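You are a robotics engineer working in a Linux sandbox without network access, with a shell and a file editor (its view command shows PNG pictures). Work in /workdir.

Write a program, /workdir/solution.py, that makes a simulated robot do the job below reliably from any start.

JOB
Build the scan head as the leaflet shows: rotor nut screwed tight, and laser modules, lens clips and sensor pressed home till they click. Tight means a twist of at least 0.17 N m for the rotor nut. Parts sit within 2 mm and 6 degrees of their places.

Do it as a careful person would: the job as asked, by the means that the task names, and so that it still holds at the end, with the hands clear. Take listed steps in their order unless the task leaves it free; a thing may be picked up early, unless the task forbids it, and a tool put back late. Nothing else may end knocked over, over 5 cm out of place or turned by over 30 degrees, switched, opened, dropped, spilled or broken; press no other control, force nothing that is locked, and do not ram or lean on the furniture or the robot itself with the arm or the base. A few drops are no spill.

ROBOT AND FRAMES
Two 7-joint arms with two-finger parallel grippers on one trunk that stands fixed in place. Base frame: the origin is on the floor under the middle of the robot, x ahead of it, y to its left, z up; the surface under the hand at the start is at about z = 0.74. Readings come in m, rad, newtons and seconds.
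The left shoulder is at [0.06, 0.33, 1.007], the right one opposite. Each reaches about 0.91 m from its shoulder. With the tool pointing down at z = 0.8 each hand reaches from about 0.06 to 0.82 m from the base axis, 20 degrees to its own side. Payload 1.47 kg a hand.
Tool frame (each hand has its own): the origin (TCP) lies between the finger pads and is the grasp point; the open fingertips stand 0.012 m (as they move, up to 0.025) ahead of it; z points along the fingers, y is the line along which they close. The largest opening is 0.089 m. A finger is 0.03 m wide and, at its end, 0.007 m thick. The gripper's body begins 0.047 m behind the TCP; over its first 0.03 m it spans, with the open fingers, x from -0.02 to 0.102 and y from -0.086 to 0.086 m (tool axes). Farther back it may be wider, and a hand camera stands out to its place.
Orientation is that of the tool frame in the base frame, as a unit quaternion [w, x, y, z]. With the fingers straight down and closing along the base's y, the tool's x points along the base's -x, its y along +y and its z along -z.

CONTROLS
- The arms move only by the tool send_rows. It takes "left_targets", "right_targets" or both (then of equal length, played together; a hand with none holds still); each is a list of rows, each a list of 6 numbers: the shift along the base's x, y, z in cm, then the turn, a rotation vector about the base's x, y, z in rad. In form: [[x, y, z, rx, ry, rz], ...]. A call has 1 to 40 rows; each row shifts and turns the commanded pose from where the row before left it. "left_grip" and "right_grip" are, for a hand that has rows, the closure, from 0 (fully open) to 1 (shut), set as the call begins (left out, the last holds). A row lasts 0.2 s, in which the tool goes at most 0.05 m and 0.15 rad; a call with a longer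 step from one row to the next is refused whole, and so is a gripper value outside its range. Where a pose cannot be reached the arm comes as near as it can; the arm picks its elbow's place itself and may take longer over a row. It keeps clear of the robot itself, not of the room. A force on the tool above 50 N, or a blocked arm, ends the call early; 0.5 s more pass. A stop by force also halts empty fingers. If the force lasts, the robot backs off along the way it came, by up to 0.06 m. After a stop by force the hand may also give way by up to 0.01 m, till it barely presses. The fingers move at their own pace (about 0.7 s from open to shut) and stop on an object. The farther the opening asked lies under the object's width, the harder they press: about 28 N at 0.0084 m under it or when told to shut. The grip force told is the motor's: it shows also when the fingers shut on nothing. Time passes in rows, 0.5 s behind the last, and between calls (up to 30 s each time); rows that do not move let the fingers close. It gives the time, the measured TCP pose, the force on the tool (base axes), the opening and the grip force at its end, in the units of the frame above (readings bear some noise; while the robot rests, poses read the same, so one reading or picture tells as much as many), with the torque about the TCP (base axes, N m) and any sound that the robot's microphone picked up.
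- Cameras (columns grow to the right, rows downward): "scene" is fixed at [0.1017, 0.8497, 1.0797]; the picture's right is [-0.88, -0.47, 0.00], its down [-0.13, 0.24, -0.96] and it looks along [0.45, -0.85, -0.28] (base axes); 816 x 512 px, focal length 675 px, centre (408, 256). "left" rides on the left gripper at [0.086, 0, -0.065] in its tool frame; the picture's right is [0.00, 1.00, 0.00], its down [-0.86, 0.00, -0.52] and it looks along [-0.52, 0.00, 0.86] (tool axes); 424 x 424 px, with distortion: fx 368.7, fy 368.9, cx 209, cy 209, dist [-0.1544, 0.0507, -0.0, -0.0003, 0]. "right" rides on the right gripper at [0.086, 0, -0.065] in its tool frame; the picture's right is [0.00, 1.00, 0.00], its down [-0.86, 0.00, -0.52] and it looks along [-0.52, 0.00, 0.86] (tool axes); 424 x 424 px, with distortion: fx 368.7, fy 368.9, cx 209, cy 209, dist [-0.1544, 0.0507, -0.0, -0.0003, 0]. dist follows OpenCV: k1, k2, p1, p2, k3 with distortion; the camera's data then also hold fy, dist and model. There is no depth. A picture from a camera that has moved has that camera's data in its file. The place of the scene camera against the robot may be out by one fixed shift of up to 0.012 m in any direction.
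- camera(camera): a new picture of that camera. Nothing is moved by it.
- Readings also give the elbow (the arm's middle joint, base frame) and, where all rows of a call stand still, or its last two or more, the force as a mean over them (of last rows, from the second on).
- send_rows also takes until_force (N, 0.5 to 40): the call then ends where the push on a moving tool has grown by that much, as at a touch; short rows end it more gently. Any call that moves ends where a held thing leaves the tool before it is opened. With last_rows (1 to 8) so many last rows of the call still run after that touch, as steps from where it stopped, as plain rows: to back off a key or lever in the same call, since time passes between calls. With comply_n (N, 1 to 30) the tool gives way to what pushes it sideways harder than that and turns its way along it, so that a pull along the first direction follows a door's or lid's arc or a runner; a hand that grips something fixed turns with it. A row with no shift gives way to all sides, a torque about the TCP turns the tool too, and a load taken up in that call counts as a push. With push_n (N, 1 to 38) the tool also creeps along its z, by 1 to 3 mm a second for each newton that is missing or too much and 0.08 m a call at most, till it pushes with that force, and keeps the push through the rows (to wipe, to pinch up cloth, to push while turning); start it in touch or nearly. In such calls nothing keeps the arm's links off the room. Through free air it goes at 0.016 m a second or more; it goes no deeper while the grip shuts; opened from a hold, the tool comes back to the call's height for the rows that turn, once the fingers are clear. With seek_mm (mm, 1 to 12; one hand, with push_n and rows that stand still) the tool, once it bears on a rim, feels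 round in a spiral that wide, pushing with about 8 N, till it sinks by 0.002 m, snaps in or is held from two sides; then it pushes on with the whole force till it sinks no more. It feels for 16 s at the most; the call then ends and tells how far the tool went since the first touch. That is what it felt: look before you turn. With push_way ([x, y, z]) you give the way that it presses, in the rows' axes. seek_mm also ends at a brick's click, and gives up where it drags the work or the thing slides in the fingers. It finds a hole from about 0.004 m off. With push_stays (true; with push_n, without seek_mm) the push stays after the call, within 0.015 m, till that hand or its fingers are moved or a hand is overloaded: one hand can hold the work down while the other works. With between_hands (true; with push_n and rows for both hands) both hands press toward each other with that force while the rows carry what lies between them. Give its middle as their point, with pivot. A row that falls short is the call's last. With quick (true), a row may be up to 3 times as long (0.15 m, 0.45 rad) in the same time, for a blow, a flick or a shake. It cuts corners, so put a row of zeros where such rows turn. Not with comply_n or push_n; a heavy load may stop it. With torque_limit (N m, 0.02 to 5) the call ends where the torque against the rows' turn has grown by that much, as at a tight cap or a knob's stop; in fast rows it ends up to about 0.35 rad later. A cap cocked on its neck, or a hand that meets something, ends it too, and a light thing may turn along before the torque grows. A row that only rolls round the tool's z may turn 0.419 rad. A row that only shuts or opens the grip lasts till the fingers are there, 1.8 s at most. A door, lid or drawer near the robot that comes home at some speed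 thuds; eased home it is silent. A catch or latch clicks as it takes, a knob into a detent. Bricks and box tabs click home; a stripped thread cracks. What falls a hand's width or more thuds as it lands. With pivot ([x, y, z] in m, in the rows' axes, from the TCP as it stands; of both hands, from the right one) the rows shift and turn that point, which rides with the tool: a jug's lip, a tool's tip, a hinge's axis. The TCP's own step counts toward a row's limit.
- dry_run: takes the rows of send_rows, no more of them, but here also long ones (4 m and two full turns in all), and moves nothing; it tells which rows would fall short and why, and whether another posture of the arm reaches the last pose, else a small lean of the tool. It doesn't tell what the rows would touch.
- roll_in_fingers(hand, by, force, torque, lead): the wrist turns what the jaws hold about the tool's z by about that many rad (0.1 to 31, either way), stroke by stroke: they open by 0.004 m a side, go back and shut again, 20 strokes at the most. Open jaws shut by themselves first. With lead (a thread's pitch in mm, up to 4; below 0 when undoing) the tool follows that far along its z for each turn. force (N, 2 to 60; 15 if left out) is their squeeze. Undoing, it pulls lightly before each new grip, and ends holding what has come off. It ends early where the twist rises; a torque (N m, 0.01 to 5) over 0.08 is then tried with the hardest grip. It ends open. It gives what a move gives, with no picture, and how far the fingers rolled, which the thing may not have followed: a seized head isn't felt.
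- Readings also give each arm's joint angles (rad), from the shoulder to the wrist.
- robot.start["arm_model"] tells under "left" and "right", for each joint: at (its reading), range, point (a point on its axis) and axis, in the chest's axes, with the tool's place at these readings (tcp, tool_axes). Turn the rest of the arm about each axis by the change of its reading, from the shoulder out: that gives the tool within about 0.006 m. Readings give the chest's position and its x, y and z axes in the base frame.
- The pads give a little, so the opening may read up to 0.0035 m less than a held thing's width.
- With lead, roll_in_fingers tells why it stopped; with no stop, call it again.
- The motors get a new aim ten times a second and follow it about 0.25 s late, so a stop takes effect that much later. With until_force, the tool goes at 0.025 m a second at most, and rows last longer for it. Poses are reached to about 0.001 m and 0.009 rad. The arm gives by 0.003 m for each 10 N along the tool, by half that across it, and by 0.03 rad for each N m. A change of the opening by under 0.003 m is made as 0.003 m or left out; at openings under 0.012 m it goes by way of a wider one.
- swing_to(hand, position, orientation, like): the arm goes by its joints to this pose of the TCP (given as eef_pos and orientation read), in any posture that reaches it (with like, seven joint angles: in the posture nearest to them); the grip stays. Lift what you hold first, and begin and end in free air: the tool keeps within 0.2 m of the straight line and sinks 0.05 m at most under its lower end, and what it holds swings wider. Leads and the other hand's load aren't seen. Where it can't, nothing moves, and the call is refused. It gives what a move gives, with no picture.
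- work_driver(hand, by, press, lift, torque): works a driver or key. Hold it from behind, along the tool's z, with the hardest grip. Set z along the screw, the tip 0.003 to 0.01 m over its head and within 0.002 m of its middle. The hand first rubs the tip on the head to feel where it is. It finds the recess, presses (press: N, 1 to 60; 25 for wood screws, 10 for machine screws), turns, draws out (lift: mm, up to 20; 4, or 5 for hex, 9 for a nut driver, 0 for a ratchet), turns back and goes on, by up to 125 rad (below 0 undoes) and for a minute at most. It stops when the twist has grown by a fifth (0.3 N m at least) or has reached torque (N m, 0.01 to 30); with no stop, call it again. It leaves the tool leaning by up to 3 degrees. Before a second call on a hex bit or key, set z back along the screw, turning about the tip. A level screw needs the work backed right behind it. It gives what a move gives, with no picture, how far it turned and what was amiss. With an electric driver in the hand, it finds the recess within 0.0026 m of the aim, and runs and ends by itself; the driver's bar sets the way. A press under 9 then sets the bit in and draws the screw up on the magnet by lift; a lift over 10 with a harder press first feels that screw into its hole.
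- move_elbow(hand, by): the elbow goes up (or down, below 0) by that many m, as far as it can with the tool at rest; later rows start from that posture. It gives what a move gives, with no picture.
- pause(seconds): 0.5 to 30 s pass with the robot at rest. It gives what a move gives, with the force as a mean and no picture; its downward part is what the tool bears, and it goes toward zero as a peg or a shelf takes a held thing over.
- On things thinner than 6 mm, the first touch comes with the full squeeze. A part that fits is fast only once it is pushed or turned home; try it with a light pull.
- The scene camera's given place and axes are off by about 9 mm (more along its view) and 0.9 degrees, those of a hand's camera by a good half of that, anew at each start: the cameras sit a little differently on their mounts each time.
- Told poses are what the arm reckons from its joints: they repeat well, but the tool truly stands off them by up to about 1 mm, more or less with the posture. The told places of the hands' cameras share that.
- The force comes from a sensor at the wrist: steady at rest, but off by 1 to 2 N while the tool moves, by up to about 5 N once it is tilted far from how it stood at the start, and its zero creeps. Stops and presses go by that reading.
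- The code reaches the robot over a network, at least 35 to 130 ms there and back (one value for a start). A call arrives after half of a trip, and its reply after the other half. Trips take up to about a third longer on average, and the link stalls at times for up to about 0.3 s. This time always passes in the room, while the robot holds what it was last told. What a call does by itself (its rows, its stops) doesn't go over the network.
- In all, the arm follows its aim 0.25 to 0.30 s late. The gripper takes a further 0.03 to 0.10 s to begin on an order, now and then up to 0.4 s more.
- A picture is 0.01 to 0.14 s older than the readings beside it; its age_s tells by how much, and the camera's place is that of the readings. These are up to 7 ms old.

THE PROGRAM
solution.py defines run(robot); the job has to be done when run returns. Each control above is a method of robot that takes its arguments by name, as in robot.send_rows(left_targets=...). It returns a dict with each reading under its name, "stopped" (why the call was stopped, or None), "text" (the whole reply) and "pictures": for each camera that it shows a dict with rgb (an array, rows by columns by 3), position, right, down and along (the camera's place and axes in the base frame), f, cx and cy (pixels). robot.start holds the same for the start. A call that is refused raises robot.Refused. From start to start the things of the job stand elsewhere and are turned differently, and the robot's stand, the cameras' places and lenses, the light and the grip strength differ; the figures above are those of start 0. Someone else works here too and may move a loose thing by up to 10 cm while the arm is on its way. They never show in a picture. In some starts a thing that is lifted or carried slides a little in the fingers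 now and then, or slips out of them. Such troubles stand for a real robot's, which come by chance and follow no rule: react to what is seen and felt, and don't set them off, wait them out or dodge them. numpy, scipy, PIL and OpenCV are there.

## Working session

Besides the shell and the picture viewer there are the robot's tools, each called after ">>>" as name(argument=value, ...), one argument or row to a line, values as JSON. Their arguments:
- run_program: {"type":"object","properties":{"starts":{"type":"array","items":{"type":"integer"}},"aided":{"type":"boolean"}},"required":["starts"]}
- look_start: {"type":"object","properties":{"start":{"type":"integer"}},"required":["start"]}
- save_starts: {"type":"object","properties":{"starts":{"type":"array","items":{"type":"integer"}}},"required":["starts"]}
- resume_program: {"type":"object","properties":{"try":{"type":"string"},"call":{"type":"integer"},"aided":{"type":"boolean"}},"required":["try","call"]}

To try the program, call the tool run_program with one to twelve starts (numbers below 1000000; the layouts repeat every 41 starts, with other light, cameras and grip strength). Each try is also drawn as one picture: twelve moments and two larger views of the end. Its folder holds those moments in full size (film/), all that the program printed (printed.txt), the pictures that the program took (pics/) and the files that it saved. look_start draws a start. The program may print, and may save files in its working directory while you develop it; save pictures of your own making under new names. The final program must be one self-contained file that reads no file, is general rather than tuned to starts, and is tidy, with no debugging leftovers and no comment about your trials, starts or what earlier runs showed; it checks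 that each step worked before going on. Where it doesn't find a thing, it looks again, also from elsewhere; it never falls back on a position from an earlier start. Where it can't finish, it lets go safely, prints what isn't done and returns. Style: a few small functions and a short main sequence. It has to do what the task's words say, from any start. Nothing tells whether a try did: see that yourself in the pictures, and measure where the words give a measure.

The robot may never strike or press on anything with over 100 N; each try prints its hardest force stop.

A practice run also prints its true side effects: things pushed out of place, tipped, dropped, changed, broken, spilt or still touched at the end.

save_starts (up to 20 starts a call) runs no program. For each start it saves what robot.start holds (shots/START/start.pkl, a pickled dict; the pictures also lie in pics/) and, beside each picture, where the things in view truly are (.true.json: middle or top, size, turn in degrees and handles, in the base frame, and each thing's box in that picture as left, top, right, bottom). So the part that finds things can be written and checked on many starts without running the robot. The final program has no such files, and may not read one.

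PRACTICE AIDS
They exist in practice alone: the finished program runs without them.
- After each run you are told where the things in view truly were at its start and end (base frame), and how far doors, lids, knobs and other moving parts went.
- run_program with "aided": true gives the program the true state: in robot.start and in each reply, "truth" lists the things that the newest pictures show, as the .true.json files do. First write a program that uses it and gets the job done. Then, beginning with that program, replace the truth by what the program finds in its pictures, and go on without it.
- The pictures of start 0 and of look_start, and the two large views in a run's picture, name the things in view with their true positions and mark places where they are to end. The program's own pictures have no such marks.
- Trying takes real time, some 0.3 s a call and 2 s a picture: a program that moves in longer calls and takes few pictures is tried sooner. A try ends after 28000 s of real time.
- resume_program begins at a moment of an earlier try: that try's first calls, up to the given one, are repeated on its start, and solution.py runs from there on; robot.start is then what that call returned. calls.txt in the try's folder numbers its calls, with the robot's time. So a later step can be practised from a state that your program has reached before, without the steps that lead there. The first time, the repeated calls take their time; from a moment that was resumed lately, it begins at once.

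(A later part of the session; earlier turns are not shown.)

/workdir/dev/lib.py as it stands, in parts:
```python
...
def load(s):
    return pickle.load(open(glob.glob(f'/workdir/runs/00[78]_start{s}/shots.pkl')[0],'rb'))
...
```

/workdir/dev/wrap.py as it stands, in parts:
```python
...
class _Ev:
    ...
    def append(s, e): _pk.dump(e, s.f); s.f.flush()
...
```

View /workdir/pics/a.png

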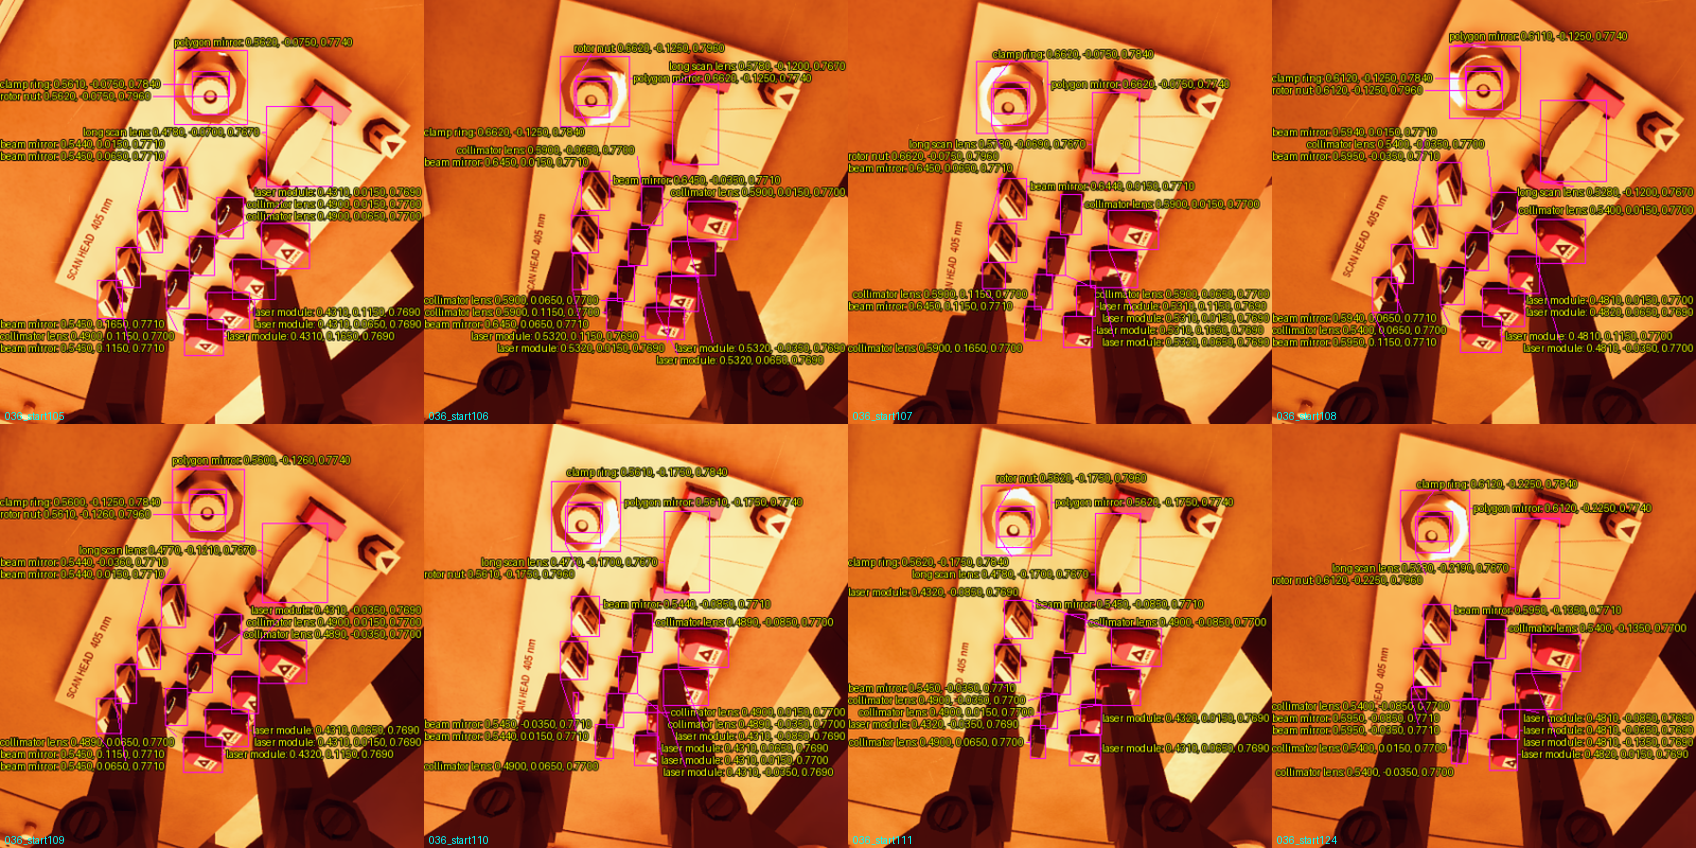

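```bash
cd /workdir/runs; python - <<'E'
import glob,json,re,numpy as np
num=lambda f:int(re.findall(r'/(\d+)_\w+\.json',f)[0])
for r in sorted(glob.glob('03[56]_start*')):
    fs=sorted([f for f in glob.glob(r+'/pics/*.json') if num(f)>0],key=num)
    calls=[l.split() for l in open(r+'/calls.txt') if l[0].isdigit()]
    seq=''.join({'camera':'C','send_rows':'r','swing_to':'W'}.get(c[3],'n') for c in calls)
    cams=[i for i,c in enumerate(seq) if c=='C']
    S=[np.array(j['position'])+0.25*np.array(j['along']) for f in fs for j in [json.load(open(f))]]
    i=0;out=[]
    while i<len(S):
        k=i
        while k+1<len(S) and np.linalg.norm(S[k+1]-S[i])<0.012: k+=1
        if k-i>=2 and abs(S[i][2]-0.768)<0.012 and cams[i]<len(seq)-45: out.append(f'{cams[i]}:'+seq[cams[i-1]:cams[i]+1])
        i=k+1
    print(r,len(cams)==len(fs),out)
E
```

```text
035_start100 True []
035_start103 True []
035_start104 True ['442:CrrrrrrWWC', '520:CrrrrrrWWC']
035_start135 True ['198:CrrrrrrrWC', '213:CWC', '225:CWWC', '236:CWWC', '688:CrrrrrrrrWC']
035_start81 True []
035_start97 True []
035_start98 True ['220:CrrrWrrrWWC', '233:CWWWWC', '659:CrrrWWrrrWC']
035_start99 True ['712:CrrrrWWC', '723:CWWWWC']
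036_start105 True []
036_start106 True ['268:CrrrrWWrrrrWWWC', '295:CrrrWrrrWWC']
036_start107 True ['745:CrrrrrWWWWC']
036_start108 True ['379:CrrrrWrrrWC', '458:CrrrWWrrrrWC', '471:CWC', '501:CrrrWrrrrrWWWWC', '518:CWC', '534:CWC', '554:CrrrrrrWC']
036_start109 True []
036_start110 True ['446:CrrrrWWWrrrrrWWWWWrC']
036_start111 True ['345:CrWWC', '389:CrrrWrrrWC', '401:CWC', '413:CWWC', '423:CWC', '435:CWWC']
036_start124 True ['577:CrWC']
```

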